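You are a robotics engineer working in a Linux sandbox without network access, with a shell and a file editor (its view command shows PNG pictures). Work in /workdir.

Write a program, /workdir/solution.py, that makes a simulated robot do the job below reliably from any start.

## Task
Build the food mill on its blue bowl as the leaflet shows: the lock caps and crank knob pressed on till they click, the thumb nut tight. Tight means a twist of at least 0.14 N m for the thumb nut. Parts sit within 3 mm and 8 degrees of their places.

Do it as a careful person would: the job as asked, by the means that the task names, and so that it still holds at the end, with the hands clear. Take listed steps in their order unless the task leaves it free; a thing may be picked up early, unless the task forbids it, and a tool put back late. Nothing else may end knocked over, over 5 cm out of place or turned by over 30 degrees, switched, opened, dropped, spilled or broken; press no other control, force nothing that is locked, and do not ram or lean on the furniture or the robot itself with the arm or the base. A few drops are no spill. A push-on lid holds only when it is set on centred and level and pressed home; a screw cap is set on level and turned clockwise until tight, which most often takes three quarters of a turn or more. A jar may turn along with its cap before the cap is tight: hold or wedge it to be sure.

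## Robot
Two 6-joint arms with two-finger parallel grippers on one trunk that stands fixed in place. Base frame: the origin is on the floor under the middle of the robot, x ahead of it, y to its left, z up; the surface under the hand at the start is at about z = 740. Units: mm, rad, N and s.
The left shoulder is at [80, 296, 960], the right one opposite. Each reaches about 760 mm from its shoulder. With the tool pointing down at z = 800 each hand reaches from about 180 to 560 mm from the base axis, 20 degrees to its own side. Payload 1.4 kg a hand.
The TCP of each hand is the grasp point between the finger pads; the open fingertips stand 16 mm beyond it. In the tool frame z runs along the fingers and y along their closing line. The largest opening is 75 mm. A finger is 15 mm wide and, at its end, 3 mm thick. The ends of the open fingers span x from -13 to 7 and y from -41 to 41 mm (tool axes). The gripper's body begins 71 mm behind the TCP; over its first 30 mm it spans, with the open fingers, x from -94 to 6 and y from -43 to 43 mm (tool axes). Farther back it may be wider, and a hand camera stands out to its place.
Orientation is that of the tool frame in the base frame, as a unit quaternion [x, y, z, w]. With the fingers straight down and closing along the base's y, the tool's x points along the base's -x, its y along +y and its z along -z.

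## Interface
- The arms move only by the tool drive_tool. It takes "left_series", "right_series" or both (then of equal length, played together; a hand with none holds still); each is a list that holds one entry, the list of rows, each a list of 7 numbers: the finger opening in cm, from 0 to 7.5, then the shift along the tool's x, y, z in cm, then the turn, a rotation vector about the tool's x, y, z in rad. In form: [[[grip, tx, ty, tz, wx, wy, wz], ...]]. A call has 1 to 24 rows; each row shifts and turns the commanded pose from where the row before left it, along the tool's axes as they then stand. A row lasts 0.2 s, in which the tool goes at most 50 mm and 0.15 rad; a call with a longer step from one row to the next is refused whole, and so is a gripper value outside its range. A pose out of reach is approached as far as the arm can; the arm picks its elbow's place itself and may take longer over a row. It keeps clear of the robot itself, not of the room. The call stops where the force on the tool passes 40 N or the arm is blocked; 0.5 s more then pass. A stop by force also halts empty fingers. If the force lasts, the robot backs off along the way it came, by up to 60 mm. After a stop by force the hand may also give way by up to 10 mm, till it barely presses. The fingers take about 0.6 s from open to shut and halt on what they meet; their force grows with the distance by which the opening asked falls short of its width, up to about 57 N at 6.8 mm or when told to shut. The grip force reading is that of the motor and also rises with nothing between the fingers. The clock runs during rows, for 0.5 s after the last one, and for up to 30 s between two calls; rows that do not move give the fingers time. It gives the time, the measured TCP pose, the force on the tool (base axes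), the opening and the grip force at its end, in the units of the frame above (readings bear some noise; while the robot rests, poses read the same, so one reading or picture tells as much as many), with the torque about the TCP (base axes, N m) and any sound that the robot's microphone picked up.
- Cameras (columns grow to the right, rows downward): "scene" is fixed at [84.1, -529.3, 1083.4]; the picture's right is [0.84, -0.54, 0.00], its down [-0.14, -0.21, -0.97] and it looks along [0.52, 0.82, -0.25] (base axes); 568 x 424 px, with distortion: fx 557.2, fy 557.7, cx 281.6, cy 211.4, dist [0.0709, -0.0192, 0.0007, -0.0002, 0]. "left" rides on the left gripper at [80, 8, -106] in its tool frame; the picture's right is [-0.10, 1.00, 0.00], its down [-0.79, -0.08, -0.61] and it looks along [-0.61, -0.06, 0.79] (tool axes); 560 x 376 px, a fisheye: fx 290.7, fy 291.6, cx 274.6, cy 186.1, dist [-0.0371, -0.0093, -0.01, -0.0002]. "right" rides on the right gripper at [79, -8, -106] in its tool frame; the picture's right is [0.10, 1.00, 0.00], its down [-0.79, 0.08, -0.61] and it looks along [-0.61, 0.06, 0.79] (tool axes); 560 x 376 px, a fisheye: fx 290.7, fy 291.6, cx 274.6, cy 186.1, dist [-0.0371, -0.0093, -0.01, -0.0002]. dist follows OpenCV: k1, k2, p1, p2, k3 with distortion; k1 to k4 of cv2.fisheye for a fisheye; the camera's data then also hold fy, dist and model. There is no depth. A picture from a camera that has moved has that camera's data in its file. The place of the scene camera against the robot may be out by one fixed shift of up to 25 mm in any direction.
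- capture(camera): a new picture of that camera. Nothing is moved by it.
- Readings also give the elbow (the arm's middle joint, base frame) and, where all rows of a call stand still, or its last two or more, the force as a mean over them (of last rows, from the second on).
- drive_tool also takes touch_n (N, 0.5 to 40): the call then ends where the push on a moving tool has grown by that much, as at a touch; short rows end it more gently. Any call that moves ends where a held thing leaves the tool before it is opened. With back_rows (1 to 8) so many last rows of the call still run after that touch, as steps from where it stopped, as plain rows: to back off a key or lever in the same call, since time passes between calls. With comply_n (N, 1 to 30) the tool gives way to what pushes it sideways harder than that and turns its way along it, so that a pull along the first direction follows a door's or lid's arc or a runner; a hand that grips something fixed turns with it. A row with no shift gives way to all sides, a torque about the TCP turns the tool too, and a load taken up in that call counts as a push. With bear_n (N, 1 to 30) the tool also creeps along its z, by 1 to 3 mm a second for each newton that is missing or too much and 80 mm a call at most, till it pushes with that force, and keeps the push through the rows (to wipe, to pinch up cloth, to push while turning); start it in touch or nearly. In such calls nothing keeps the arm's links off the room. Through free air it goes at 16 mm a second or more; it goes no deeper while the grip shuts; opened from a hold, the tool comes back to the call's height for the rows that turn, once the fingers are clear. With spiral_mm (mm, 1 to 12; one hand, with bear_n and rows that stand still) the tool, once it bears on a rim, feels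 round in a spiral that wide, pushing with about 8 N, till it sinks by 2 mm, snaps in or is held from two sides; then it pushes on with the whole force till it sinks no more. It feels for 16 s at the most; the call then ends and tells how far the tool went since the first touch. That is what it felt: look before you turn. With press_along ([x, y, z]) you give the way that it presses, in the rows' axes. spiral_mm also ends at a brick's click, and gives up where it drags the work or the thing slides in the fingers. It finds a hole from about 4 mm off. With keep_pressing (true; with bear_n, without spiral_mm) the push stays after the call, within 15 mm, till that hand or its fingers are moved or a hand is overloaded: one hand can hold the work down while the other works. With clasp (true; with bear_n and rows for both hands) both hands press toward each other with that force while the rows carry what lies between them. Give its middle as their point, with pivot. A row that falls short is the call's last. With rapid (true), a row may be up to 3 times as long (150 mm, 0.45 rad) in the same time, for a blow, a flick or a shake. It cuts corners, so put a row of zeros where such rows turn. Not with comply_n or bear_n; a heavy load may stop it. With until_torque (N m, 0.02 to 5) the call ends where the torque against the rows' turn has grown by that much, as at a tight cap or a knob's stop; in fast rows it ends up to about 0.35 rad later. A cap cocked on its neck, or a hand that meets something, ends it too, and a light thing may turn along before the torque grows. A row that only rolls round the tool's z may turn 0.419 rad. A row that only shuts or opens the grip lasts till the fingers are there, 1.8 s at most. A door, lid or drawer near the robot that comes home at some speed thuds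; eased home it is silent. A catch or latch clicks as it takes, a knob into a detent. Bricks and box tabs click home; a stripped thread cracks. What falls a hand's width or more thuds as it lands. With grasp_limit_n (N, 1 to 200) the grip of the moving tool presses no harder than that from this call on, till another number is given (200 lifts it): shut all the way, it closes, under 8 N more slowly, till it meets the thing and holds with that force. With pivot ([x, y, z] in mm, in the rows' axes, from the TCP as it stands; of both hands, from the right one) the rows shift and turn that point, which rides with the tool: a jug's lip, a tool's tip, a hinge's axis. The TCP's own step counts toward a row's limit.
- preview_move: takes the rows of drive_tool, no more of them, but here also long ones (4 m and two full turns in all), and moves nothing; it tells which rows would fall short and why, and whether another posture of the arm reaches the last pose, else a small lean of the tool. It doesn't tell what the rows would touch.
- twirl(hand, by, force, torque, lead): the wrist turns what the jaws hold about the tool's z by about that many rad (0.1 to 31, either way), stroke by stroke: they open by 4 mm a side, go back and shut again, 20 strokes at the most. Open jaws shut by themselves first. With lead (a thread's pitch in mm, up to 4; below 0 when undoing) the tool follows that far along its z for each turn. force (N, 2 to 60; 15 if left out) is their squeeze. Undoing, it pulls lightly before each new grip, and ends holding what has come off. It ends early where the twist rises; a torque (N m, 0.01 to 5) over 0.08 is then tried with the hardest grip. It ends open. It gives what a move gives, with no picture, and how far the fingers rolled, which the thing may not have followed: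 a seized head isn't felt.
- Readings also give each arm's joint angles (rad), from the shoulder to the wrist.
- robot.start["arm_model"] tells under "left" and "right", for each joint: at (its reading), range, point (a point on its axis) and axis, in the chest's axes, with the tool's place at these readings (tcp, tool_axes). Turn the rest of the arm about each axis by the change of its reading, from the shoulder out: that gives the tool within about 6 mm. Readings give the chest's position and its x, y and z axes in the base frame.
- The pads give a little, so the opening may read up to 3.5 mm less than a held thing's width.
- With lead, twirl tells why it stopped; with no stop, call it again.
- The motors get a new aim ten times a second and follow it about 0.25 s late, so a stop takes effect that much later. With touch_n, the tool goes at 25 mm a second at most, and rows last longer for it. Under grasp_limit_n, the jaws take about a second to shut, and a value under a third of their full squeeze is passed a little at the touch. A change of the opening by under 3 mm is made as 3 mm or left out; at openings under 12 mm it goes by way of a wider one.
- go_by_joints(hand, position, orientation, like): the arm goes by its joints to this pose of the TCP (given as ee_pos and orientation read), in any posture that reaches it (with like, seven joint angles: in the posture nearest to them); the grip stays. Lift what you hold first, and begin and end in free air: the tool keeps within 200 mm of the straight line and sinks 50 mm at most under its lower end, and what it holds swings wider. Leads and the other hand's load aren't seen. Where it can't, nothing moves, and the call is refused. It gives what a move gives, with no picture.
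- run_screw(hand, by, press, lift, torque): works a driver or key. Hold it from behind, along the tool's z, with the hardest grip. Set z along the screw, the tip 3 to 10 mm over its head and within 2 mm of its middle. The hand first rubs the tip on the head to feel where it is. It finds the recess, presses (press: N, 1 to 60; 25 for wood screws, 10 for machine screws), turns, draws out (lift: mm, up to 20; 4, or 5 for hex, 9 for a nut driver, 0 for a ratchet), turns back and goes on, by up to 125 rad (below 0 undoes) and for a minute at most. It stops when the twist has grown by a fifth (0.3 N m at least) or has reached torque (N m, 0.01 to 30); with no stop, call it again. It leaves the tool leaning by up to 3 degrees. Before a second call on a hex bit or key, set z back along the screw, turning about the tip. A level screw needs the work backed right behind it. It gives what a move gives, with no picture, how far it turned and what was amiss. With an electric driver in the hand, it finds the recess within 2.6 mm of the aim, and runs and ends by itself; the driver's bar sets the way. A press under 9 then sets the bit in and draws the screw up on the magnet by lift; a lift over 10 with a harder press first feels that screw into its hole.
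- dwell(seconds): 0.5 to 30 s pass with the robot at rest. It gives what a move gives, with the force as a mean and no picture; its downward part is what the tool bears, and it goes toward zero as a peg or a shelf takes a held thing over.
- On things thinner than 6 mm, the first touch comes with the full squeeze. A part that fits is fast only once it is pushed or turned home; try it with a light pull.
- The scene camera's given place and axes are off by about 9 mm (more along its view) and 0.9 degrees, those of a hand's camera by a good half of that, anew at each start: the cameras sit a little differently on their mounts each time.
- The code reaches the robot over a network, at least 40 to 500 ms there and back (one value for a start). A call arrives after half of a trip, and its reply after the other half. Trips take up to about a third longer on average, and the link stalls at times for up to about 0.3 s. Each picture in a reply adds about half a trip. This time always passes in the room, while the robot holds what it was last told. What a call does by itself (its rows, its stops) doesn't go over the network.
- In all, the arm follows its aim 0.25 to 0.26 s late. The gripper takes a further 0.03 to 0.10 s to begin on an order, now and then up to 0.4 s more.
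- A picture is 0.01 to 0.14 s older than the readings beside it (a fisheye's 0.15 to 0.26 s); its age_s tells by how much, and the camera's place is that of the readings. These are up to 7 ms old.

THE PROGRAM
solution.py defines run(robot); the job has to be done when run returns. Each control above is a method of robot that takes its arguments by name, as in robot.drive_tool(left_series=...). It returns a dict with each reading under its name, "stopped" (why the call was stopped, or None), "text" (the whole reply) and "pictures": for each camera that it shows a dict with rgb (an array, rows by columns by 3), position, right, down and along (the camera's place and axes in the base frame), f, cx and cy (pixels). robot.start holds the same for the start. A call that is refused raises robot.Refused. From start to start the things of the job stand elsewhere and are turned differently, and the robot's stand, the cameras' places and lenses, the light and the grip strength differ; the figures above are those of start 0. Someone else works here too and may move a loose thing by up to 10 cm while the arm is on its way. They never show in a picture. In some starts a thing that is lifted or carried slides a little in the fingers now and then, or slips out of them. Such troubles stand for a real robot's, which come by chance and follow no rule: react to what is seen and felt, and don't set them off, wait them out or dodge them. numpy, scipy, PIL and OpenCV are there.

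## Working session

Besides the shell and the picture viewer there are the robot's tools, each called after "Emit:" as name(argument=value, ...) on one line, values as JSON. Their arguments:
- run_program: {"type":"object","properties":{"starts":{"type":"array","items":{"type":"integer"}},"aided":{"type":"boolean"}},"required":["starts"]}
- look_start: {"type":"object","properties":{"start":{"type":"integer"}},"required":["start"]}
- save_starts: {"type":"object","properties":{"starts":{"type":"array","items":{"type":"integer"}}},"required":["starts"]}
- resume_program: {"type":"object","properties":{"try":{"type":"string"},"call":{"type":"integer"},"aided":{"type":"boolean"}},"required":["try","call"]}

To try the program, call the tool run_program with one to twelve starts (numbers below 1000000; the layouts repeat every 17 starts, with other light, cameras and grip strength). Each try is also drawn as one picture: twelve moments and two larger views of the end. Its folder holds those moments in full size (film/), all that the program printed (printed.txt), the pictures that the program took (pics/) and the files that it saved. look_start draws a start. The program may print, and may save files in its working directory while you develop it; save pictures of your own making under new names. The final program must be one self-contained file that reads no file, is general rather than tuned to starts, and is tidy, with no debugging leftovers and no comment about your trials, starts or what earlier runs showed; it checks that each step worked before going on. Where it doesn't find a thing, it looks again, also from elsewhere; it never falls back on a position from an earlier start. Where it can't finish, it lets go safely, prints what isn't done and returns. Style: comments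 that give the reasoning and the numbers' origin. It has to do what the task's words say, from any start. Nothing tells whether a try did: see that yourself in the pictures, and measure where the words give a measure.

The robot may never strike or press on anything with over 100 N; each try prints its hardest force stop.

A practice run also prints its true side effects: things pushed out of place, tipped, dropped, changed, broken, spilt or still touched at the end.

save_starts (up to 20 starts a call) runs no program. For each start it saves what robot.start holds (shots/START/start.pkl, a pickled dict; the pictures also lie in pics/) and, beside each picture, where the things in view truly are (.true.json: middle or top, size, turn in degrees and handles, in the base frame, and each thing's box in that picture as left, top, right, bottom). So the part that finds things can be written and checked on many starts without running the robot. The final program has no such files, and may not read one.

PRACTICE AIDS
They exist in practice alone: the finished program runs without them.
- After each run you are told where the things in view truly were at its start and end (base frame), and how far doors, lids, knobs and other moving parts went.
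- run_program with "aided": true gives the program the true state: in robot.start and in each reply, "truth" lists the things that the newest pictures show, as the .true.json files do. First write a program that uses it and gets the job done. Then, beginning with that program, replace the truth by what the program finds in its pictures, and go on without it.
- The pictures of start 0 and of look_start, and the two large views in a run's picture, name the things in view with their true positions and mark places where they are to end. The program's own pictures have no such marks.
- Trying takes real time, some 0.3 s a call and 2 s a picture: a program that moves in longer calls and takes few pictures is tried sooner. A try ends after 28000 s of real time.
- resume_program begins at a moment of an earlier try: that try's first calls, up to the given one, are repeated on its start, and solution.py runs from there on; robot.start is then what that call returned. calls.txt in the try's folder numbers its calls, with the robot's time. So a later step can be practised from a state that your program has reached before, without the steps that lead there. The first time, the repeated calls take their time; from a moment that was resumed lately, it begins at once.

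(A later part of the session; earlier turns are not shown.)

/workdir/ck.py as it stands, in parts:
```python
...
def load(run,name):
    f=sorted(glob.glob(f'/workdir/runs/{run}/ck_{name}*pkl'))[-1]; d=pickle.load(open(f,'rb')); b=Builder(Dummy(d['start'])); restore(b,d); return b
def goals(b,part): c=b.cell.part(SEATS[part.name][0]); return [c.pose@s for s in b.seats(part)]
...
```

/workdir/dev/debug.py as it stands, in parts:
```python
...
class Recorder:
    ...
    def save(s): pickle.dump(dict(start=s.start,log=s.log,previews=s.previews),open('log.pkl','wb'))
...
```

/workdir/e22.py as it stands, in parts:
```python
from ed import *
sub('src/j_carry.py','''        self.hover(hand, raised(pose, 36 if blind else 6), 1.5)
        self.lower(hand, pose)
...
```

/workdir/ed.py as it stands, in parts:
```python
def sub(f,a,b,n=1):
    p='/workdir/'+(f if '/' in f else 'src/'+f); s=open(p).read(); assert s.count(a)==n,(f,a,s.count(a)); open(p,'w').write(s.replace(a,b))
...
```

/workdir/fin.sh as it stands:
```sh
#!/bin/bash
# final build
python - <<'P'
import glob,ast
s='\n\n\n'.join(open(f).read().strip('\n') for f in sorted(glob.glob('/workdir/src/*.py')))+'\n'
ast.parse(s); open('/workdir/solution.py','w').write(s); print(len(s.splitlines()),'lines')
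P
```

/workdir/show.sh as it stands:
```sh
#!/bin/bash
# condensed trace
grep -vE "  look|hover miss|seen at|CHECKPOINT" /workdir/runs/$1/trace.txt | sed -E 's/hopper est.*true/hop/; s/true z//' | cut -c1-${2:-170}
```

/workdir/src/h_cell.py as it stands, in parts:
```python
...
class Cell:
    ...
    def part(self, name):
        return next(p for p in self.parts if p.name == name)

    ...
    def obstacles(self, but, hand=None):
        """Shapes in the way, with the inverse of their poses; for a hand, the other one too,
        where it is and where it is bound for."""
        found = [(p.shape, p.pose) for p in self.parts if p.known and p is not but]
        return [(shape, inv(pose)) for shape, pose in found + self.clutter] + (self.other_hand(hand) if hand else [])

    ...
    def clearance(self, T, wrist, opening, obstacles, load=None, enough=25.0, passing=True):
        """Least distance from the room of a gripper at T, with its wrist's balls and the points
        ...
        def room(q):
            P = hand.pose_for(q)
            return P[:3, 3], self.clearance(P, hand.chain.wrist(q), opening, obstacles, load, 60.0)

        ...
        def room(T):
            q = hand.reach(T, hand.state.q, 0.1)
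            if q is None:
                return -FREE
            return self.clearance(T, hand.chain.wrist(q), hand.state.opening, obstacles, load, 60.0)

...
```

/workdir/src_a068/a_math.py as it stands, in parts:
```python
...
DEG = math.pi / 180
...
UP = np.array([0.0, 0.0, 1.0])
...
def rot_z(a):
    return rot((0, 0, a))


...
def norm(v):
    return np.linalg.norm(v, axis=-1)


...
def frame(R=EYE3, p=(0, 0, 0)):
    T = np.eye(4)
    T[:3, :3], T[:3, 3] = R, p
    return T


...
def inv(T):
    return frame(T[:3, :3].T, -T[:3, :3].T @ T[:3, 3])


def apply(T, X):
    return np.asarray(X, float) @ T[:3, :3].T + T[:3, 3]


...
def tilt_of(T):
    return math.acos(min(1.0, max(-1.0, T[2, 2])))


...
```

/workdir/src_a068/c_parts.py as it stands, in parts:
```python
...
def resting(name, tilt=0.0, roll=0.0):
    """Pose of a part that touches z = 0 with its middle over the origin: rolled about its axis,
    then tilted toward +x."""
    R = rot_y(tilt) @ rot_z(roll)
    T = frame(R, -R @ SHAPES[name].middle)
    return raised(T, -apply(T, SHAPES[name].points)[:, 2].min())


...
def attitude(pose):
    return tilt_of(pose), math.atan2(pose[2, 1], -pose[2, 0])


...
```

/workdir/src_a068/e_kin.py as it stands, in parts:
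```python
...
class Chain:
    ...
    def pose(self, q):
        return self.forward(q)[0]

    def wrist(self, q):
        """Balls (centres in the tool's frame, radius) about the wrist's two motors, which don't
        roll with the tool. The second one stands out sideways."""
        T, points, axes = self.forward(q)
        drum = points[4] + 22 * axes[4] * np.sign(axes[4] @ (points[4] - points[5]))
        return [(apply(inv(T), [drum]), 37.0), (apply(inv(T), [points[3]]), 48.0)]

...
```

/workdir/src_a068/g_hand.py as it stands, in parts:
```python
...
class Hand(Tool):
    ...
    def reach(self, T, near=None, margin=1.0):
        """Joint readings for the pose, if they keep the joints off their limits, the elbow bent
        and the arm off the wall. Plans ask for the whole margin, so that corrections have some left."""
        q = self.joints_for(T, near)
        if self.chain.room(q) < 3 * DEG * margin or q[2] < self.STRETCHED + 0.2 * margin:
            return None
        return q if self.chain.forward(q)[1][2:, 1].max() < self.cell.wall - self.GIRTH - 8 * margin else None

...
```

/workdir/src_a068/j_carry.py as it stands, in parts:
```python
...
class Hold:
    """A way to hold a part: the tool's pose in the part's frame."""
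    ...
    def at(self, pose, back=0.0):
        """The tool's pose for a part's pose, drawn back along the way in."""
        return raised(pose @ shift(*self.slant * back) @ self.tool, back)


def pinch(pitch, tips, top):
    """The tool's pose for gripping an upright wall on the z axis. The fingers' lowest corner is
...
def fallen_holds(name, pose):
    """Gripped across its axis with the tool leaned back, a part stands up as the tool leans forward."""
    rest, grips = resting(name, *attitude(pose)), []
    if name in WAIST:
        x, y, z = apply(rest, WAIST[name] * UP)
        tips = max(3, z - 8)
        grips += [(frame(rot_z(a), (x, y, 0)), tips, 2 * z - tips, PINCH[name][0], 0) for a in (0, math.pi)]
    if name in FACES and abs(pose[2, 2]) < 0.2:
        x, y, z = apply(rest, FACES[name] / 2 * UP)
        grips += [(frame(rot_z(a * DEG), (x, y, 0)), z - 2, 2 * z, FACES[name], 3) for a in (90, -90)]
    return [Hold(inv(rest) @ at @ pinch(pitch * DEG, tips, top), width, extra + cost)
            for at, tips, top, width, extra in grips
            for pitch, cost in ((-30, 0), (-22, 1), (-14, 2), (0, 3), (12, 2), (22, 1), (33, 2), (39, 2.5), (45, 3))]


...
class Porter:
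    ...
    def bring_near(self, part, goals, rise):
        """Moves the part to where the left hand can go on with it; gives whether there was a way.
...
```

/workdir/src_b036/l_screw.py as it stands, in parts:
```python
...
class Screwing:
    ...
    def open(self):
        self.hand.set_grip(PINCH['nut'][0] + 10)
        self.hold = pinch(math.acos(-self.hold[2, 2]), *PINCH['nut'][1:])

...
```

```bash
cd /workdir; cat > t219b.py <<'E'
from rp import *
b=load('067_start219','end')
c=b.cell; r=c.part('rotor'); P=b.porter
rest=resting('rotor',*attitude(r.pose))
hand=c.right
for waist in (72,82):
  for pitch in (24,27,30,33):
   for spare in (20,12):
    x,y,z=apply(rest,waist*UP); tips=max(3,z-8)
    for a in (0,math.pi):
        hold=Hold(inv(rest)@frame(rot_z(a),(x,y,0))@pinch(pitch*DEG,tips,2*z-tips),11,0)
        T=hold.at(r.pose); q=hand.reach(T)
        if q is None: continue
        w=hand.chain.wrist(q)
        g=lambda ob,k:round(c.clearance(hold.at(r.pose,k),w,hold.width+spare,ob,enough=12,passing=False),1)
        print(waist,pitch,spare,'room',round(hand.chain.room(hand.reach(hold.at(r.pose,45),q)),2),'self',[g([(r.shape,inv(r.pose))],k) for k in (0,12,30)],'others',[g(c.obstacles(r,hand),k) for k in (0,12,30)])
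E
timeout 200 python3 t219b.py 2>&1 | tail -30; sed -n 86,108p src/c_parts.py
```

```text
72 30 20 room 0.82 self [np.float64(9.5), np.float64(10.2), 12] others [np.float64(1.8), np.float64(5.6), np.float64(6.1)]
72 30 12 room 0.82 self [np.float64(6.0), np.float64(6.3), 12] others [np.float64(1.8), np.float64(5.6), np.float64(6.1)]
72 33 20 room 0.97 self [np.float64(8.1), np.float64(10.3), 12] others [np.float64(-0.3), np.float64(7.3), np.float64(6.3)]
72 33 12 room 0.97 self [np.float64(6.0), np.float64(6.3), 12] others [np.float64(-0.3), np.float64(7.7), np.float64(6.3)]
82 33 20 room 0.88 self [np.float64(10.0), np.float64(10.9), 12] others [np.float64(0.4), np.float64(8.6), np.float64(8.6)]
82 33 12 room 0.88 self [np.float64(6.0), np.float64(7.1), 12] others [np.float64(0.4), np.float64(8.6), np.float64(8.6)]


# A finger in the tool's frame, from its inner face outward. Sections: (z, back x, thickness).
FINGER_FRONT = 6.5
FINGER_SECTIONS = [(16, -5.7, 2.65), (-10.3, -30, 7.1), (-40, -62, 19.3), (-56, -94, 26)]


def finger_shape(side):
    corners = [[(x, side * y, z) for x in (FINGER_FRONT, back) for y in (0, thick)]
               for z, back, thick in FINGER_SECTIONS]
    # Grown by 1 mm, so that no edge is looked for right beside the finger's own.
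    return Shape(*(Hull(a + b, grow=1.0) for a, b in zip(corners, corners[1:])))


def finger_cloud(side):
    """Points along a finger's four long edges, 3 mm apart near its tip."""
    z = -np.concatenate([np.arange(-16, 10, 3), np.arange(10, 57, 5.75)])
    depth, back, thick = np.array(FINGER_SECTIONS).T
    back, thick = np.interp(-z, -depth, back), np.interp(-z, -depth, thick)
    return np.vstack([np.column_stack([back + (FINGER_FRONT - back) * k, side * y, z])
                      for k in (0, 0.5, 1) for y in (0 * z, thick)])
```

```bash
cd /workdir; python3 - <<'E'
from ed import sub
sub('src/j_carry.py','''            for pitch, cost in ((-30, 0), (-22, 1), (-14, 2), (0, 3), (12, 2), (22, 1), (33, 2), (39, 2.5), (45, 3))]''',
'''            for pitch, cost in ((-30, 0), (-22, 1), (-14, 2), (0, 3), (12, 2), (22, 1), (26, 2), (30, 2), (33, 2),
                                (39, 2.5), (45, 3))]''')
E
cat > t219.py <<'E'
from rp import *
import time
b=load('067_start219','end')
c=b.cell; r=c.part('rotor'); P=b.porter
def pick(hand,part,hold,lift=35): print('pick',hand.side,hold.at(part.pose)[:3,2:].T.round(2))
P.pick=pick; P.set_down=lambda hand,pose:print('down',pose[:3,3].round(),tilt_of(pose)/DEG)
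t=time.time()
print(P.bring_near(r,goals(b,r),85),time.time()-t)
E
timeout 250 python3 t219.py 2>&1 | tail
```

```text
pick right [[  0.48   0.16  -0.87]
 [562.88   4.11 760.35]]
down [340.  33. 774.] 108.46574013071013
True 242.91425108909607
```

```bash
cd /workdir; ./fin.sh; cp solution.py final_068.py; cp -r src src_f068; wc -l solution.py; awk 'length>120' solution.py | wc -l; python3 -c "import solution"; grep -c -E "debug|pickle|truth|open\(" solution.py
```

```text
2909 lines
2909 solution.py
0
0
```

Emit:
run_program(starts=[213,217,220,218,224,225,226,227,228,229,230,231])

```text
start 213: the program ran to its end; ended at 1248 s after 1110 calls; force stops 0; side effects: none; picture: runs/068_start213/film.png
truly, at the start (base frame, mm): mill bowl middle [490.0, 76.0, 771.0], turned -91.0 degrees; mill hopper middle [518.0, 280.0, 786.0], turned -79.0 degrees; sieve disc middle [587.0, -210.0, 754.0], turned 17.0 degrees; mill rotor middle [350.0, -18.0, 790.0], turned 109.0 degrees; rotor spring middle [518.0, -112.0, 750.0], turned 147.0 degrees; spring collar middle [265.0, 171.0, 745.0], turned 112.0 degrees; mill bridge middle [334.0, -214.0, 745.0], turned 8.0 degrees; mill crank middle [355.0, 346.0, 753.0], turned -139.0 degrees; lock cap middle [338.0, 244.0, 748.0], turned 1.0 degrees; lock cap middle [394.0, -130.0, 748.0], turned -56.0 degrees; thumb nut middle [239.0, -22.0, 751.0], turned 36.0 degrees; crank knob middle [296.0, 93.0, 751.0], turned -89.0 degrees; annatto tin middle [373.0, -343.0, 764.0], turned -91.0 degrees; red tin lid middle [288.0, -341.0, 746.0], turned -91.0 degrees; thyme tin middle [372.0, -423.0, 764.0], turned -91.0 degrees; orange tin lid middle [287.0, -421.0, 746.0], turned -91.0 degrees
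truly, at the end (base frame, mm): mill bowl middle [490.0, 75.0, 771.0], turned -90.0 degrees; mill hopper middle [489.0, 76.0, 830.0], turned -47.0 degrees; sieve disc middle [490.0, 75.0, 801.0], turned 90.0 degrees; mill rotor middle [490.0, 76.0, 840.0], turned 133.0 degrees; rotor spring middle [491.0, 75.0, 834.0], turned 155.0 degrees; spring collar middle [490.0, 75.0, 849.0], turned 141.0 degrees; mill bridge middle [490.0, 76.0, 860.0], turned -47.0 degrees; mill crank middle [382.0, 370.0, 750.0], turned -153.0 degrees; lock cap middle [439.0, 129.0, 873.0], turned -17.0 degrees; lock cap middle [539.0, 23.0, 873.0], turned -36.0 degrees; thyme tin middle [372.0, -423.0, 764.0], turned -91.0 degrees; orange tin lid middle [287.0, -421.0, 746.0], turned -91.0 degrees; annatto tin middle [373.0, -343.0, 764.0], turned -91.0 degrees; red tin lid middle [288.0, -341.0, 746.0], turned -91.0 degrees; chili tin middle [371.0, -503.0, 764.0], turned -91.0 degrees; green tin lid middle [286.0, -501.0, 746.0], turned -91.0 degrees
Setback: the left arm was stopped: stopped in row 6 (left hand): the held thing left the tool; the commanded pose is now the measured one.
Setback: there is no way to hold the crank.
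Setback: there is no way to hold the crank.
Setback: there is no way to hold the crank.
Setback: there is no way to hold the crank.
Setback: there is no way to hold the crank.
Not put on: crank, nut, knob.

start 217: the program ran to its end; ended at 1953 s after 1560 calls; force stops 0; side effects: none; picture: runs/068_start217/film.png
truly, at the start (base frame, mm): mill bowl middle [552.0, 141.0, 771.0], turned -104.0 degrees; mill hopper middle [590.0, 355.0, 786.0], turned -76.0 degrees; sieve disc middle [639.0, -139.0, 754.0], turned 37.0 degrees; mill rotor middle [593.0, -14.0, 790.0], turned -54.0 degrees; rotor spring middle [351.0, -168.0, 750.0], turned 94.0 degrees; spring collar middle [332.0, 415.0, 745.0], turned 42.0 degrees; mill bridge middle [478.0, -90.0, 745.0], turned -169.0 degrees; mill crank middle [403.0, 421.0, 753.0], turned 160.0 degrees; lock cap middle [366.0, 293.0, 748.0], turned 57.0 degrees; lock cap middle [386.0, 73.0, 748.0], turned 105.0 degrees; thumb nut middle [404.0, 211.0, 751.0], turned 48.0 degrees; crank knob middle [349.0, 107.0, 751.0], turned 68.0 degrees; red tin lid middle [359.0, -271.0, 746.0], turned -91.0 degrees; annatto tin middle [444.0, -272.0, 764.0], turned -91.0 degrees; orange tin lid middle [358.0, -351.0, 746.0], turned -91.0 degrees; thyme tin middle [443.0, -352.0, 764.0], turned -91.0 degrees
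truly, at the end (base frame, mm): mill bowl middle [556.0, 142.0, 771.0], turned -105.0 degrees; mill hopper middle [557.0, 143.0, 830.0], turned -34.0 degrees; sieve disc middle [557.0, 144.0, 801.0], turned 76.0 degrees; mill rotor middle [558.0, 144.0, 840.0], turned 41.0 degrees; mill bridge middle [557.0, 143.0, 860.0], turned 146.0 degrees; mill crank middle [540.0, 128.0, 881.0], turned -139.0 degrees; lock cap middle [618.0, 102.0, 873.0], turned 38.0 degrees; lock cap middle [496.0, 183.0, 873.0], turned 118.0 degrees; thumb nut middle [558.0, 144.0, 890.0], turned 139.0 degrees; crank knob middle [522.0, 111.0, 890.0], turned 155.0 degrees; green tin lid middle [356.0, -431.0, 746.0], turned -91.0 degrees; orange tin lid middle [358.0, -351.0, 746.0], turned -91.0 degrees; chili tin middle [441.0, -432.0, 764.0], turned -91.0 degrees; thyme tin middle [443.0, -352.0, 764.0], turned -91.0 degrees; red tin lid middle [359.0, -271.0, 746.0], turned -91.0 degrees; annatto tin middle [444.0, -272.0, 764.0], turned -91.0 degrees
The food mill is built.

start 220: the program ran to its end; ended at 1467 s after 1326 calls; force stops 0; side effects: none; picture: runs/068_start220/film.png
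truly, at the start (base frame, mm): mill bowl middle [515.0, 191.0, 771.0], turned -112.0 degrees; mill hopper middle [461.0, 423.0, 786.0], turned -58.0 degrees; sieve disc middle [449.0, -2.0, 754.0], turned 161.0 degrees; mill rotor middle [584.0, 15.0, 790.0], turned -47.0 degrees; rotor spring middle [340.0, 28.0, 750.0], turned -4.0 degrees; spring collar middle [348.0, 214.0, 745.0], turned -105.0 degrees; mill bridge middle [329.0, -112.0, 745.0], turned -147.0 degrees; mill crank middle [371.0, 128.0, 753.0], turned 162.0 degrees; lock cap middle [360.0, 64.0, 748.0], turned -82.0 degrees; lock cap middle [311.0, -3.0, 748.0], turned -27.0 degrees; thumb nut middle [561.0, -130.0, 751.0], turned 154.0 degrees; crank knob middle [325.0, 279.0, 751.0], turned 156.0 degrees; red tin lid middle [324.0, -235.0, 746.0], turned -91.0 degrees; annatto tin middle [409.0, -237.0, 764.0], turned -91.0 degrees; orange tin lid middle [322.0, -315.0, 746.0], turned -91.0 degrees; thyme tin middle [407.0, -317.0, 764.0], turned -91.0 degrees
truly, at the end (base frame, mm): mill bowl middle [514.0, 192.0, 771.0], turned -113.0 degrees; mill hopper middle [514.0, 192.0, 830.0], turned -32.0 degrees; sieve disc middle [513.0, 192.0, 801.0], turned -174.0 degrees; mill rotor middle [513.0, 192.0, 840.0], turned -64.0 degrees; mill bridge middle [513.0, 192.0, 860.0], turned -32.0 degrees; mill crank middle [502.0, 214.0, 881.0], turned 116.0 degrees; lock cap middle [451.0, 230.0, 873.0], turned -54.0 degrees; lock cap middle [576.0, 153.0, 873.0], turned 4.0 degrees; thumb nut middle [513.0, 192.0, 890.0], turned 158.0 degrees; crank knob middle [492.0, 236.0, 890.0], turned 161.0 degrees; green tin lid middle [321.0, -395.0, 746.0], turned -91.0 degrees; chili tin middle [406.0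, -397.0, 764.0], turned -91.0 degrees; orange tin lid middle [322.0, -315.0, 746.0], turned -91.0 degrees; thyme tin middle [407.0, -317.0, 764.0], turned -91.0 degrees; red tin lid middle [324.0, -235.0, 746.0], turned -91.0 degrees; annatto tin middle [409.0, -237.0, 764.0], turned -91.0 degrees
The food mill is built.

start 218: the program ran to its end; ended at 1540 s after 1470 calls; force stops 0; side effects: none; picture: runs/068_start218/film.png
truly, at the start (base frame, mm): mill bowl middle [514.0, 123.0, 771.0], turned -111.0 degrees; mill hopper middle [554.0, 319.0, 786.0], turned -75.0 degrees; sieve disc middle [642.0, -178.0, 754.0], turned 57.0 degrees; mill rotor middle [539.0, -51.0, 790.0], turned -51.0 degrees; rotor spring middle [385.0, 60.0, 750.0], turned -27.0 degrees; spring collar middle [295.0, 62.0, 745.0], turned -55.0 degrees; mill bridge middle [415.0, -156.0, 745.0], turned 93.0 degrees; mill crank middle [350.0, 153.0, 753.0], turned -4.0 degrees; lock cap middle [433.0, -44.0, 748.0], turned 73.0 degrees; lock cap middle [463.0, -251.0, 748.0], turned -43.0 degrees; thumb nut middle [440.0, 237.0, 751.0], turned -65.0 degrees; crank knob middle [299.0, 276.0, 751.0], turned 119.0 degrees; red tin lid middle [324.0, -306.0, 746.0], turned -91.0 degrees; annatto tin middle [409.0, -307.0, 764.0], turned -91.0 degrees; orange tin lid middle [322.0, -386.0, 746.0], turned -91.0 degrees; thyme tin middle [407.0, -387.0, 764.0], turned -91.0 degrees
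truly, at the end (base frame, mm): mill bowl middle [515.0, 123.0, 771.0], turned -111.0 degrees; mill hopper middle [515.0, 124.0, 830.0], turned -37.0 degrees; sieve disc middle [516.0, 125.0, 801.0], turned 98.0 degrees; mill rotor middle [517.0, 124.0, 840.0], turned -153.0 degrees; rotor spring middle [517.0, 124.0, 834.0], turned -122.0 degrees; spring collar middle [517.0, 125.0, 849.0], turned -146.0 degrees; mill bridge middle [516.0, 124.0, 860.0], turned 143.0 degrees; mill crank middle [495.0, 114.0, 881.0], turned -154.0 degrees; lock cap middle [574.0, 81.0, 873.0], turned 99.0 degrees; lock cap middle [456.0, 168.0, 873.0], turned 27.0 degrees; thumb nut middle [517.0, 124.0, 890.0], turned 136.0 degrees; crank knob middle [473.0, 103.0, 890.0], turned 158.0 degrees; orange tin lid middle [322.0, -386.0, 746.0], turned -91.0 degrees; green tin lid middle [321.0, -466.0, 746.0], turned -91.0 degrees; thyme tin middle [407.0, -387.0, 764.0], turned -91.0 degrees; chili tin middle [406.0, -467.0, 764.0], turned -91.0 degrees
The food mill is built.

start 224: the program ran to its end; ended at 1993 s after 1436 calls; force stops 0; side effects: none; picture: runs/068_start224/film.png
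truly, at the start (base frame, mm): mill bowl middle [527.0, 228.0, 771.0], turned 48.0 degrees; mill hopper middle [628.0, 386.0, 786.0], turned -13.0 degrees; sieve disc middle [715.0, -166.0, 754.0], turned -44.0 degrees; mill rotor middle [639.0, -33.0, 790.0], turned -86.0 degrees; rotor spring middle [440.0, 148.0, 750.0], turned 22.0 degrees; spring collar middle [395.0, 298.0, 745.0], turned -112.0 degrees; mill bridge middle [444.0, -101.0, 745.0], turned 52.0 degrees; mill crank middle [435.0, 378.0, 753.0], turned 120.0 degrees; lock cap middle [442.0, -175.0, 748.0], turned -172.0 degrees; lock cap middle [425.0, 200.0, 748.0], turned -131.0 degrees; thumb nut middle [456.0, 59.0, 751.0], turned -114.0 degrees; crank knob middle [536.0, -6.0, 751.0], turned -46.0 degrees; green tin lid middle [427.0, -431.0, 746.0], turned -91.0 degrees; orange tin lid middle [428.0, -351.0, 746.0], turned -91.0 degrees; red tin lid middle [430.0, -271.0, 746.0], turned -91.0 degrees; chili tin middle [512.0, -432.0, 764.0], turned -91.0 degrees
truly, at the end (base frame, mm): mill bowl middle [528.0, 227.0, 771.0], turned 48.0 degrees; mill hopper middle [527.0, 228.0, 830.0], turned -25.0 degrees; sieve disc middle [528.0, 227.0, 801.0], turned -7.0 degrees; mill rotor middle [528.0, 227.0, 840.0], turned -123.0 degrees; rotor spring middle [529.0, 227.0, 834.0], turned 23.0 degrees; spring collar middle [529.0, 227.0, 849.0], turned 155.0 degrees; mill bridge middle [527.0, 227.0, 860.0], turned 155.0 degrees; mill crank middle [517.0, 248.0, 881.0], turned 116.0 degrees; lock cap middle [593.0, 197.0, 873.0], turned -124.0 degrees; lock cap middle [461.0, 258.0, 873.0], turned -171.0 degrees; thumb nut middle [528.0, 227.0, 890.0], turned -122.0 degrees; crank knob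 middle [506.0, 271.0, 890.0], turned -175.0 degrees; green tin lid middle [427.0, -431.0, 746.0], turned -91.0 degrees; orange tin lid middle [428.0, -351.0, 746.0], turned -91.0 degrees; red tin lid middle [430.0, -271.0, 746.0], turned -91.0 degrees; chili tin middle [512.0, -432.0, 764.0], turned -91.0 degrees
The food mill is built.

start 225: the program ran to its end; ended at 1904 s after 1464 calls; force stops 0; side effects: none; picture: runs/068_start225/film.png
truly, at the start (base frame, mm): mill bowl middle [561.0, 208.0, 771.0], turned -68.0 degrees; mill hopper middle [624.0, 386.0, 786.0], turned -79.0 degrees; sieve disc middle [636.0, -104.0, 754.0], turned 42.0 degrees; mill rotor middle [495.0, -54.0, 790.0], turned -135.0 degrees; rotor spring middle [502.0, 317.0, 750.0], turned 2.0 degrees; spring collar middle [494.0, 79.0, 745.0], turned -9.0 degrees; mill bridge middle [404.0, -101.0, 745.0], turned 137.0 degrees; mill crank middle [410.0, 323.0, 753.0], turned -44.0 degrees; lock cap middle [415.0, 51.0, 748.0], turned -160.0 degrees; lock cap middle [558.0, -2.0, 748.0], turned -54.0 degrees; thumb nut middle [465.0, 137.0, 751.0], turned -6.0 degrees; crank knob middle [512.0, 28.0, 751.0], turned 144.0 degrees; red tin lid middle [394.0, -235.0, 746.0], turned -91.0 degrees; annatto tin middle [479.0, -237.0, 764.0], turned -91.0 degrees; orange tin lid middle [393.0, -315.0, 746.0], turned -91.0 degrees; thyme tin middle [478.0, -317.0, 764.0], turned -91.0 degrees
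truly, at the end (base frame, mm): mill bowl middle [564.0, 207.0, 771.0], turned -68.0 degrees; mill hopper middle [563.0, 207.0, 830.0], turned -25.0 degrees; sieve disc middle [562.0, 208.0, 801.0], turned 35.0 degrees; mill rotor middle [562.0, 208.0, 840.0], turned -171.0 degrees; mill bridge middle [562.0, 207.0, 860.0], turned 155.0 degrees; mill crank middle [552.0, 186.0, 881.0], turned -114.0 degrees; lock cap middle [497.0, 238.0, 873.0], turned -127.0 degrees; lock cap middle [629.0, 176.0, 873.0], turned -37.0 degrees; thumb nut middle [562.0, 208.0, 890.0], turned -20.0 degrees; crank knob middle [542.0, 164.0, 890.0], turned -158.0 degrees; green tin lid middle [392.0, -395.0, 746.0], turned -91.0 degrees; orange tin lid middle [393.0, -315.0, 746.0], turned -91.0 degrees; chili tin middle [477.0, -397.0, 764.0], turned -91.0 degrees; thyme tin middle [478.0, -317.0, 764.0], turned -91.0 degrees; red tin lid middle [394.0, -235.0, 746.0], turned -91.0 degrees; spacer tube middle [388.0, -615.0, 765.0], turned -91.0 degrees
The food mill is built.

start 226: the program ran to its end; ended at 2128 s after 1529 calls; force stops 0; side effects: none; picture: runs/068_start226/film.png
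truly, at the start (base frame, mm): mill bowl middle [539.0, 165.0, 771.0], turned -91.0 degrees; mill hopper middle [480.0, 399.0, 786.0], turned -154.0 degrees; sieve disc middle [656.0, -142.0, 754.0], turned 159.0 degrees; mill rotor middle [609.0, 1.0, 790.0], turned -47.0 degrees; rotor spring middle [398.0, 203.0, 750.0], turned 82.0 degrees; spring collar middle [324.0, 353.0, 745.0], turned 41.0 degrees; mill bridge middle [451.0, -49.0, 745.0], turned -106.0 degrees; mill crank middle [350.0, 283.0, 753.0], turned 42.0 degrees; lock cap middle [364.0, 111.0, 748.0], turned -169.0 degrees; lock cap middle [348.0, -31.0, 748.0], turned -107.0 degrees; thumb nut middle [357.0, -118.0, 751.0], turned -101.0 degrees; crank knob middle [334.0, 78.0, 751.0], turned 106.0 degrees; red tin lid middle [359.0, -271.0, 746.0], turned -91.0 degrees; annatto tin middle [444.0, -272.0, 764.0], turned -91.0 degrees; orange tin lid middle [358.0, -351.0, 746.0], turned -91.0 degrees; thyme tin middle [443.0, -352.0, 764.0], turned -91.0 degrees
truly, at the end (base frame, mm): mill bowl middle [540.0, 164.0, 771.0], turned -92.0 degrees; mill hopper middle [540.0, 163.0, 830.0], turned 161.0 degrees; sieve disc middle [541.0, 163.0, 801.0], turned -150.0 degrees; mill rotor middle [542.0, 163.0, 840.0], turned 156.0 degrees; rotor spring middle [541.0, 163.0, 834.0], turned -75.0 degrees; spring collar middle [542.0, 163.0, 849.0], turned -154.0 degrees; mill bridge middle [541.0, 163.0, 860.0], turned -19.0 degrees; mill crank middle [523.0, 149.0, 881.0], turned -144.0 degrees; lock cap middle [471.0, 187.0, 873.0], turned 169.0 degrees; lock cap middle [609.0, 140.0, 873.0], turned -77.0 degrees; thumb nut middle [542.0, 163.0, 890.0], turned 139.0 degrees; crank knob middle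 [503.0, 134.0, 890.0], turned 167.0 degrees; green tin lid middle [356.0, -431.0, 746.0], turned -91.0 degrees; orange tin lid middle [358.0, -351.0, 746.0], turned -91.0 degrees; chili tin middle [441.0, -432.0, 764.0], turned -91.0 degrees; thyme tin middle [443.0, -352.0, 764.0], turned -91.0 degrees
Setback: the left arm was stopped: stopped in row 13 (left hand): the held thing left the tool; the commanded pose is now the measured one.
The food mill is built.

start 227: the program ran to its end; ended at 1424 s after 1412 calls; force stops 0; side effects: none; picture: runs/068_start227/film.png
truly, at the start (base frame, mm): mill bowl middle [533.0, 149.0, 771.0], turned -98.0 degrees; mill hopper middle [609.0, 393.0, 786.0], turned 26.0 degrees; sieve disc middle [615.0, -153.0, 754.0], turned 49.0 degrees; mill rotor middle [632.0, -22.0, 790.0], turned -49.0 degrees; rotor spring middle [451.0, 306.0, 750.0], turned 145.0 degrees; spring collar middle [372.0, 106.0, 745.0], turned -70.0 degrees; mill bridge middle [461.0, -33.0, 745.0], turned -93.0 degrees; mill crank middle [381.0, 242.0, 753.0], turned 179.0 degrees; lock cap middle [486.0, -138.0, 748.0], turned 135.0 degrees; lock cap middle [516.0, -162.0, 748.0], turned -57.0 degrees; thumb nut middle [490.0, -200.0, 751.0], turned -153.0 degrees; crank knob middle [372.0, 38.0, 751.0], turned -61.0 degrees; red tin lid middle [359.0, -271.0, 746.0], turned -91.0 degrees; annatto tin middle [444.0, -272.0, 764.0], turned -91.0 degrees; orange tin lid middle [358.0, -351.0, 746.0], turned -91.0 degrees; thyme tin middle [443.0, -352.0, 764.0], turned -91.0 degrees
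truly, at the end (base frame, mm): mill bowl middle [535.0, 150.0, 771.0], turned -101.0 degrees; mill hopper middle [534.0, 150.0, 830.0], turned -6.0 degrees; sieve disc middle [535.0, 149.0, 801.0], turned 90.0 degrees; mill rotor middle [535.0, 149.0, 840.0], turned -124.0 degrees; rotor spring middle [535.0, 149.0, 834.0], turned 50.0 degrees; mill bridge middle [535.0, 149.0, 860.0], turned 174.0 degrees; mill crank middle [526.0, 171.0, 881.0], turned 113.0 degrees; lock cap middle [461.0, 157.0, 873.0], turned 155.0 degrees; lock cap middle [607.0, 142.0, 873.0], turned -29.0 degrees; thumb nut middle [535.0, 149.0, 890.0], turned 163.0 degrees; crank knob middle [516.0, 193.0, 890.0], turned 165.0 degrees; green tin lid middle [356.0, -431.0, 746.0], turned -91.0 degrees; orange tin lid middle [358.0, -351.0, 746.0], turned -91.0 degrees; chili tin middle [441.0, -432.0, 764.0], turned -91.0 degrees; thyme tin middle [443.0, -352.0, 764.0], turned -91.0 degrees; red tin lid middle [359.0, -271.0, 746.0], turned -91.0 degrees
The food mill is built.

start 228: the program ran to its end; ended at 1828 s after 1516 calls; force stops 0; side effects: none; picture: runs/068_start228/film.png
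truly, at the start (base frame, mm): mill bowl middle [488.0, 225.0, 771.0], turned -104.0 degrees; mill hopper middle [546.0, 453.0, 786.0], turned 45.0 degrees; sieve disc middle [574.0, -86.0, 754.0], turned 67.0 degrees; mill rotor middle [528.0, 81.0, 790.0], turned -51.0 degrees; rotor spring middle [313.0, 345.0, 750.0], turned -172.0 degrees; spring collar middle [399.0, 399.0, 745.0], turned -108.0 degrees; mill bridge middle [410.0, 3.0, 745.0], turned -101.0 degrees; mill crank middle [420.0, 349.0, 753.0], turned 55.0 degrees; lock cap middle [477.0, -100.0, 748.0], turned 41.0 degrees; lock cap middle [262.0, 109.0, 748.0], turned 75.0 degrees; thumb nut middle [345.0, 111.0, 751.0], turned 18.0 degrees; crank knob middle [390.0, 483.0, 751.0], turned -162.0 degrees; red tin lid middle [288.0, -200.0, 746.0], turned -91.0 degrees; annatto tin middle [373.0, -201.0, 764.0], turned -91.0 degrees; orange tin lid middle [287.0, -280.0, 746.0], turned -91.0 degrees; thyme tin middle [372.0, -281.0, 764.0], turned -91.0 degrees
truly, at the end (base frame, mm): mill bowl middle [488.0, 227.0, 771.0], turned -105.0 degrees; mill hopper middle [487.0, 228.0, 830.0], turned 3.0 degrees; sieve disc middle [488.0, 227.0, 801.0], turned 138.0 degrees; mill rotor middle [488.0, 228.0, 840.0], turned 156.0 degrees; rotor spring middle [488.0, 228.0, 834.0], turned -14.0 degrees; spring collar middle [488.0, 227.0, 849.0], turned 64.0 degrees; mill bridge middle [487.0, 227.0, 860.0], turned 3.0 degrees; mill crank middle [469.0, 213.0, 881.0], turned -144.0 degrees; lock cap middle [414.0, 224.0, 873.0], turned 75.0 degrees; lock cap middle [560.0, 231.0, 873.0], turned 127.0 degrees; thumb nut middle [488.0, 228.0, 890.0], turned -116.0 degrees; crank knob middle [449.0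, 199.0, 890.0], turned 163.0 degrees; chili tin middle [371.0, -361.0, 764.0], turned -91.0 degrees; green tin lid middle [286.0, -360.0, 746.0], turned -91.0 degrees; thyme tin middle [372.0, -281.0, 764.0], turned -91.0 degrees; orange tin lid middle [287.0, -280.0, 746.0], turned -91.0 degrees
The food mill is built.

start 229: the program ran to its end; ended at 1996 s after 1549 calls; force stops 0; side effects: none; picture: runs/068_start229/film.png
truly, at the start (base frame, mm): mill bowl middle [514.0, 116.0, 771.0], turned -92.0 degrees; mill hopper middle [561.0, 349.0, 786.0], turned -138.0 degrees; sieve disc middle [570.0, -169.0, 754.0], turned 142.0 degrees; mill rotor middle [564.0, -33.0, 790.0], turned -40.0 degrees; rotor spring middle [423.0, -223.0, 750.0], turned 115.0 degrees; spring collar middle [301.0, -192.0, 745.0], turned 59.0 degrees; mill bridge middle [399.0, -77.0, 745.0], turned 37.0 degrees; mill crank middle [345.0, 335.0, 753.0], turned -126.0 degrees; lock cap middle [474.0, 242.0, 748.0], turned -11.0 degrees; lock cap middle [305.0, 142.0, 748.0], turned -88.0 degrees; thumb nut middle [343.0, 16.0, 751.0], turned 59.0 degrees; crank knob middle [387.0, 216.0, 751.0], turned -70.0 degrees; red tin lid middle [324.0, -306.0, 746.0], turned -91.0 degrees; annatto tin middle [409.0, -307.0, 764.0], turned -91.0 degrees; orange tin lid middle [322.0, -386.0, 746.0], turned -91.0 degrees; thyme tin middle [407.0, -387.0, 764.0], turned -91.0 degrees
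truly, at the end (base frame, mm): mill bowl middle [515.0, 117.0, 771.0], turned -94.0 degrees; mill hopper middle [515.0, 118.0, 830.0], turned 170.0 degrees; sieve disc middle [516.0, 118.0, 801.0], turned -176.0 degrees; mill rotor middle [517.0, 118.0, 840.0], turned 30.0 degrees; rotor spring middle [517.0, 118.0, 834.0], turned -134.0 degrees; spring collar middle [517.0, 118.0, 849.0], turned -176.0 degrees; mill bridge middle [516.0, 118.0, 860.0], turned -10.0 degrees; mill crank middle [496.0, 105.0, 881.0], turned -149.0 degrees; lock cap middle [443.0, 130.0, 873.0], turned -37.0 degrees; lock cap middle [587.0, 105.0, 873.0], turned -71.0 degrees; thumb nut middle [517.0, 118.0, 890.0], turned 155.0 degrees; crank knob middle [475.0, 92.0, 890.0], turned 147.0 degrees; orange tin lid middle [322.0, -386.0, 746.0], turned -91.0 degrees; green tin lid middle [321.0, -466.0, 746.0], turned -91.0 degrees; thyme tin middle [407.0, -387.0, 764.0], turned -91.0 degrees; chili tin middle [406.0, -467.0, 764.0], turned -91.0 degrees
Setback: the cap is not where it was seen.
The food mill is built.

start 230: the program ran to its end; ended at 1360 s after 1162 calls; force stops 0; side effects: none; picture: runs/068_start230/film.png
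truly, at the start (base frame, mm): mill bowl middle [490.0, 76.0, 771.0], turned -91.0 degrees; mill hopper middle [518.0, 280.0, 786.0], turned -79.0 degrees; sieve disc middle [587.0, -210.0, 754.0], turned 17.0 degrees; mill rotor middle [350.0, -18.0, 790.0], turned 109.0 degrees; rotor spring middle [518.0, -112.0, 750.0], turned 147.0 degrees; spring collar middle [265.0, 171.0, 745.0], turned 112.0 degrees; mill bridge middle [334.0, -214.0, 745.0], turned 8.0 degrees; mill crank middle [355.0, 346.0, 753.0], turned -139.0 degrees; lock cap middle [338.0, 244.0, 748.0], turned 1.0 degrees; lock cap middle [394.0, -130.0, 748.0], turned -56.0 degrees; thumb nut middle [239.0, -22.0, 751.0], turned 36.0 degrees; crank knob middle [296.0, 93.0, 751.0], turned -89.0 degrees; annatto tin middle [373.0, -343.0, 764.0], turned -91.0 degrees; red tin lid middle [288.0, -341.0, 746.0], turned -91.0 degrees; thyme tin middle [372.0, -423.0, 764.0], turned -91.0 degrees; orange tin lid middle [287.0, -421.0, 746.0], turned -91.0 degrees
truly, at the end (base frame, mm): mill bowl middle [490.0, 75.0, 771.0], turned -90.0 degrees; mill hopper middle [491.0, 75.0, 830.0], turned -44.0 degrees; mill rotor middle [492.0, 74.0, 840.0], turned 135.0 degrees; rotor spring middle [492.0, 74.0, 834.0], turned 161.0 degrees; spring collar middle [492.0, 74.0, 849.0], turned 137.0 degrees; mill bridge middle [491.0, 75.0, 860.0], turned -44.0 degrees; mill crank middle [378.0, 374.0, 750.0], turned -133.0 degrees; lock cap middle [439.0, 126.0, 873.0], turned -12.0 degrees; lock cap middle [543.0, 24.0, 873.0], turned -24.0 degrees; thumb nut middle [239.0, -22.0, 751.0], turned 36.0 degrees; crank knob middle [296.0, 93.0, 751.0], turned -89.0 degrees; thyme tin middle [372.0, -423.0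, 764.0], turned -91.0 degrees; orange tin lid middle [287.0, -421.0, 746.0], turned -91.0 degrees; annatto tin middle [373.0, -343.0, 764.0], turned -91.0 degrees; red tin lid middle [288.0, -341.0, 746.0], turned -91.0 degrees; chili tin middle [371.0, -503.0, 764.0], turned -91.0 degrees
Setback: the left arm was stopped: stopped in row 5 (left hand): the held thing left the tool; the commanded pose is now the measured one.
Setback: there is no way to hold the crank.
Setback: there is no way to hold the crank.
Setback: there is no way to hold the crank.
Setback: there is no way to hold the crank.
Setback: there is no way to hold the crank.
Not put on: crank, nut, knob.

start 231: the program ran to its end; ended at 1629 s after 1513 calls; force stops 0; side effects: none; picture: runs/068_start231/film.png
truly, at the start (base frame, mm): mill bowl middle [464.0, 70.0, 771.0], turned -103.0 degrees; mill hopper middle [518.0, 302.0, 786.0], turned -120.0 degrees; sieve disc middle [607.0, -200.0, 754.0], turned -70.0 degrees; mill rotor middle [528.0, -111.0, 790.0], turned -60.0 degrees; rotor spring middle [421.0, -125.0, 750.0], turned -20.0 degrees; spring collar middle [285.0, 304.0, 745.0], turned 160.0 degrees; mill bridge middle [356.0, -190.0, 745.0], turned -28.0 degrees; mill crank middle [343.0, 289.0, 753.0], turned -139.0 degrees; lock cap middle [302.0, 202.0, 748.0], turned 140.0 degrees; lock cap middle [308.0, 29.0, 748.0], turned 40.0 degrees; thumb nut middle [267.0, 1.0, 751.0], turned -179.0 degrees; crank knob middle [358.0, 225.0, 751.0], turned 55.0 degrees; annatto tin middle [373.0, -343.0, 764.0], turned -91.0 degrees; red tin lid middle [288.0, -341.0, 746.0], turned -91.0 degrees; thyme tin middle [372.0, -423.0, 764.0], turned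 -91.0 degrees; orange tin lid middle [287.0, -421.0, 746.0], turned -91.0 degrees
truly, at the end (base frame, mm): mill bowl middle [464.0, 70.0, 771.0], turned -104.0 degrees; mill hopper middle [464.0, 70.0, 830.0], turned 154.0 degrees; sieve disc middle [464.0, 71.0, 801.0], turned -45.0 degrees; mill rotor middle [464.0, 71.0, 840.0], turned -85.0 degrees; rotor spring middle [465.0, 71.0, 834.0], turned -46.0 degrees; mill bridge middle [464.0, 71.0, 860.0], turned -26.0 degrees; mill crank middle [461.0, 94.0, 881.0], turned 95.0 degrees; lock cap middle [529.0, 38.0, 873.0], turned 156.0 degrees; lock cap middle [398.0, 103.0, 873.0], turned 41.0 degrees; thumb nut middle [464.0, 71.0, 890.0], turned -169.0 degrees; crank knob middle [459.0, 119.0, 890.0], turned 173.0 degrees; thyme tin middle [372.0, -423.0, 764.0], turned -91.0 degrees; orange tin lid middle [287.0, -421.0, 746.0], turned -91.0 degrees; annatto tin middle [373.0, -343.0, 764.0], turned -91.0 degrees; red tin lid middle [288.0, -341.0, 746.0], turned -91.0 degrees; chili tin middle [371.0, -503.0, 764.0], turned -91.0 degrees
The food mill is built.
```

```bash
cd /workdir; ./show.sh 067_start213 200 | sed -n '/== crank/,/== nut/p' | head -14; for s in 196 179; do ls -d runs/*start$s; ./show.sh $(basename $(ls -d runs/*start$s|tail -1)) 200 | sed -n '/== crank/,/== nut/p' | head -8; done; ls runs/068_start213 runs/068_start230; cat runs/068_start230/printed.txt | head -3; sed -n 1,3p runs/068_start230/calls.txt
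```

```text
[540] == crank
[543]  pick left pitch 45 crank est [357.9 348.2 753. ] y-139 t0.3 z740.1 true [355 346 753] y-139 t0 z740
[556]  picked left open 21.6 slid [ 1.1  0.1 -0.8 -0.1 -0.4 -0.7]
[589]  lower crank -> 1.5 at [ 2.2 -0.3 -0.4] F [-1.27  1.12  4.49]
[593]   SURPRISE l bridge
[593]   SURPRISE l crank
[595]  left crank est [478.8  94.  880.4] y130 t3.8 z869.0 true [476  94 880] y131 t4 z865 | hop [490  76 830] y-61 t0 z784
[595] == nut
runs/063_start196
[593] == crank
[597]  pick left pitch 45 crank est [354.2 348.  753. ] y-139 t0.2 z740.1 true [355 346 753] y-139 t0 z740
[611]  picked left open 21.6 slid [ 0.1 -0.  -1.3 -0.1 -0.3  0.8]
[657]  lower crank -> 0.8 at [ 1.4 -0.6 -1. ] F [-2.15  1.6   5.28]
[664]  left crank est [475.6  92.4 880.6] y131 t4.6 z869.5 true [475  92 880] y131 t4 z865 | hop [490  74 830] y-50 t0 z784
[664] == nut
runs/062_start179
[645] == crank
[649]  pick left pitch 45 crank est [352.9 343.8 752.9] y-139 t0.2 z740.0 true [355 346 753] y-139 t0 z740
[664]  picked left open 21.7 slid [ 0.2 -0.1 -0.3 -0.1  0.2  0.4]
[690]  lower crank -> 12.3 at [ 3.3 -1.9  9.9] F [-5.05  2.88  7.54]
[691]   !! ['the left tool went since the first touch: [-2.6, 2.7, -0.3]']
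[691]  feel crank -> 11.3 at [1.3 1.3 9.8] F [-2.08  1.6   5.52]
[694]   SURPRISE l bridge
[718]  lower crank -> 2.0 at [ 2.7 -2.2 -0.3] F [-2.62  1.4   7.12]
runs/068_start213:
calls.txt
film
film.png
pics
printed.txt
solution.py

runs/068_start230:
calls.txt
film
film.png
pics
printed.txt
solution.py
Setback: the left arm was stopped: stopped in row 5 (left hand): the held thing left the tool; the commanded pose is now the measured one.
Setback: there is no way to hold the crank.
Setback: there is no way to hold the crank.
1 0.2 s preview_move
2 2.7 s drive_tool
3 3.0 s preview_move
```

View /workdir/runs/068_start230/film.png

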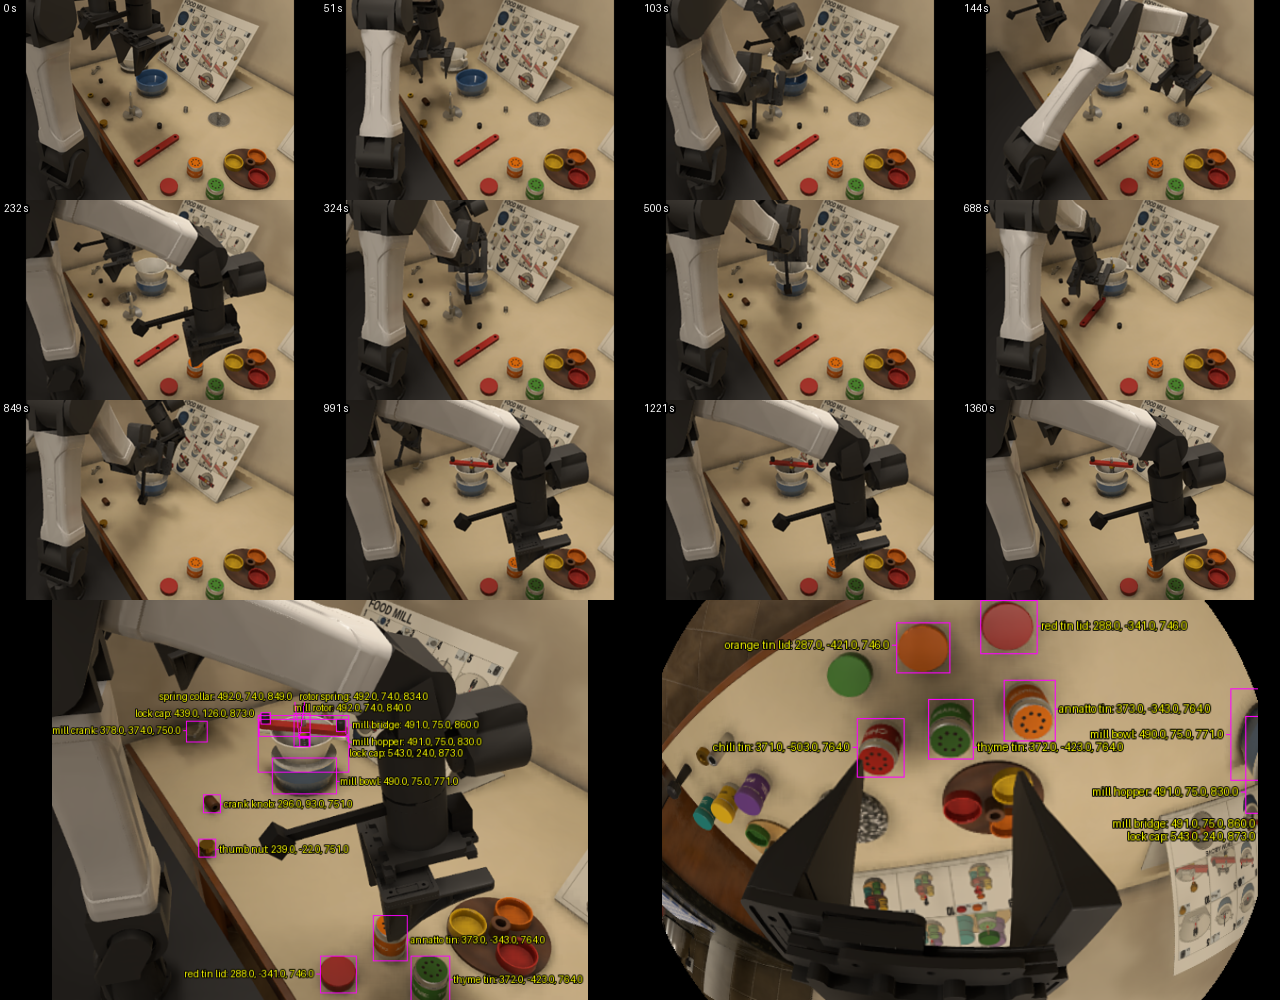

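```bash
cd /workdir; cat > dr.py <<'E'
import json,glob,sys,numpy as np,cv2
from PIL import Image
rows=[]
for run in ('068_start230','068_start213'):
    fs=sorted(glob.glob(f'runs/{run}/pics/*_left.json'))
    P=[(f,json.load(open(f))) for f in fs]
    idx=[i for i,(f,j) in enumerate(P) if j['position'][1]>255 and j['position'][2]<900 and i>len(P)*0.55]
    for i in range(idx[0]-2,idx[0]+12):
        f,j=P[i]; print(run,i,f[-14:],np.round(j['position']),np.round(j['along'],2),j.get('clock'))
    last=None; ims=[]
    for f,j in P[idx[0]:]:
        p=np.array(j['position'])
        if last is None or np.linalg.norm(p-last)>3: ims.append(np.array(Image.open(f[:-4]+'png').convert('RGB').resize((420,282))))
        last=p
    ims=ims[:8]; rows+= [np.hstack(ims[:4]),np.hstack(ims[4:8])]
Image.fromarray(np.vstack(rows)).save('v/a.png')
E
python3 dr.py; ls runs/068_start230/pics | tail -3
```

```text
068_start230 116 /530_left.json [160. 221. 944.] [ 0.59 -0.45 -0.67] None
068_start230 117 /531_left.json [160. 221. 944.] [ 0.59 -0.45 -0.67] None
068_start230 118 /541_left.json [194. 265. 869.] [ 0.48 -0.75 -0.46] None
068_start230 119 /543_left.json [195. 263. 840.] [ 0.48 -0.75 -0.45] None
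068_start230 120 /549_left.json [198. 263. 859.] [ 0.48 -0.76 -0.43] None
068_start230 121 /550_left.json [198. 263. 859.] [ 0.48 -0.76 -0.43] None
068_start230 122 /556_left.json [388. 133. 992.] [ 0.75 -0.51 -0.43] None
068_start230 123 /557_left.json [388. 133. 992.] [ 0.75 -0.51 -0.43] None
068_start230 124 /565_left.json [386. 133. 984.] [ 0.75 -0.48 -0.45] None
068_start230 125 /566_left.json [386. 133. 984.] [ 0.75 -0.48 -0.45] None
068_start230 126 /573_left.json [386. 130. 976.] [ 0.76 -0.49 -0.43] None
068_start230 127 /597_left.json [390. 132. 966.] [ 0.76 -0.49 -0.44] None
068_start230 128 /605_left.json [ 335.  149. 1078.] [ 0.71 -0.43 -0.56] None
068_start230 129 /606_left.json [ 335.  149. 1078.] [ 0.71 -0.43 -0.56] None
068_start213 83 /506_left.json [204. 271. 870.] [ 0.41 -0.79 -0.46] None
068_start213 84 /508_left.json [206. 271. 841.] [ 0.4  -0.79 -0.45] None
068_start213 85 /514_left.json [207. 269. 859.] [ 0.4  -0.8  -0.44] None
068_start213 86 /520_left.json [390. 134. 992.] [ 0.72 -0.54 -0.43] None
068_start213 87 /526_left.json [386. 138. 984.] [ 0.73 -0.51 -0.45] None
068_start213 88 /532_left.json [387. 134. 977.] [ 0.74 -0.51 -0.44] None
068_start213 89 /555_left.json [390. 134. 966.] [ 0.73 -0.52 -0.44] None
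068_start213 90 /562_left.json [ 330.  143. 1079.] [ 0.7  -0.42 -0.57] None
068_start213 91 /566_left.json [ 264.   70. 1052.] [ 0.9  -0.1  -0.41] None
068_start213 92 /611_left.json [235.  82. 936.] [ 0.54 -0.65 -0.54] None
068_start213 93 /618_left.json [236. -78. 882.] [ 0.76  0.4  -0.5 ] None
068_start213 94 /620_left.json [233. -73. 846.] [ 0.76  0.41 -0.5 ] None
068_start213 95 /621_left.json [233. -73. 846.] [ 0.76  0.41 -0.5 ] None
068_start213 96 /627_left.json [234. -75. 862.] [ 0.77  0.41 -0.5 ] None
994_left.png
995_left.json
995_left.png
```

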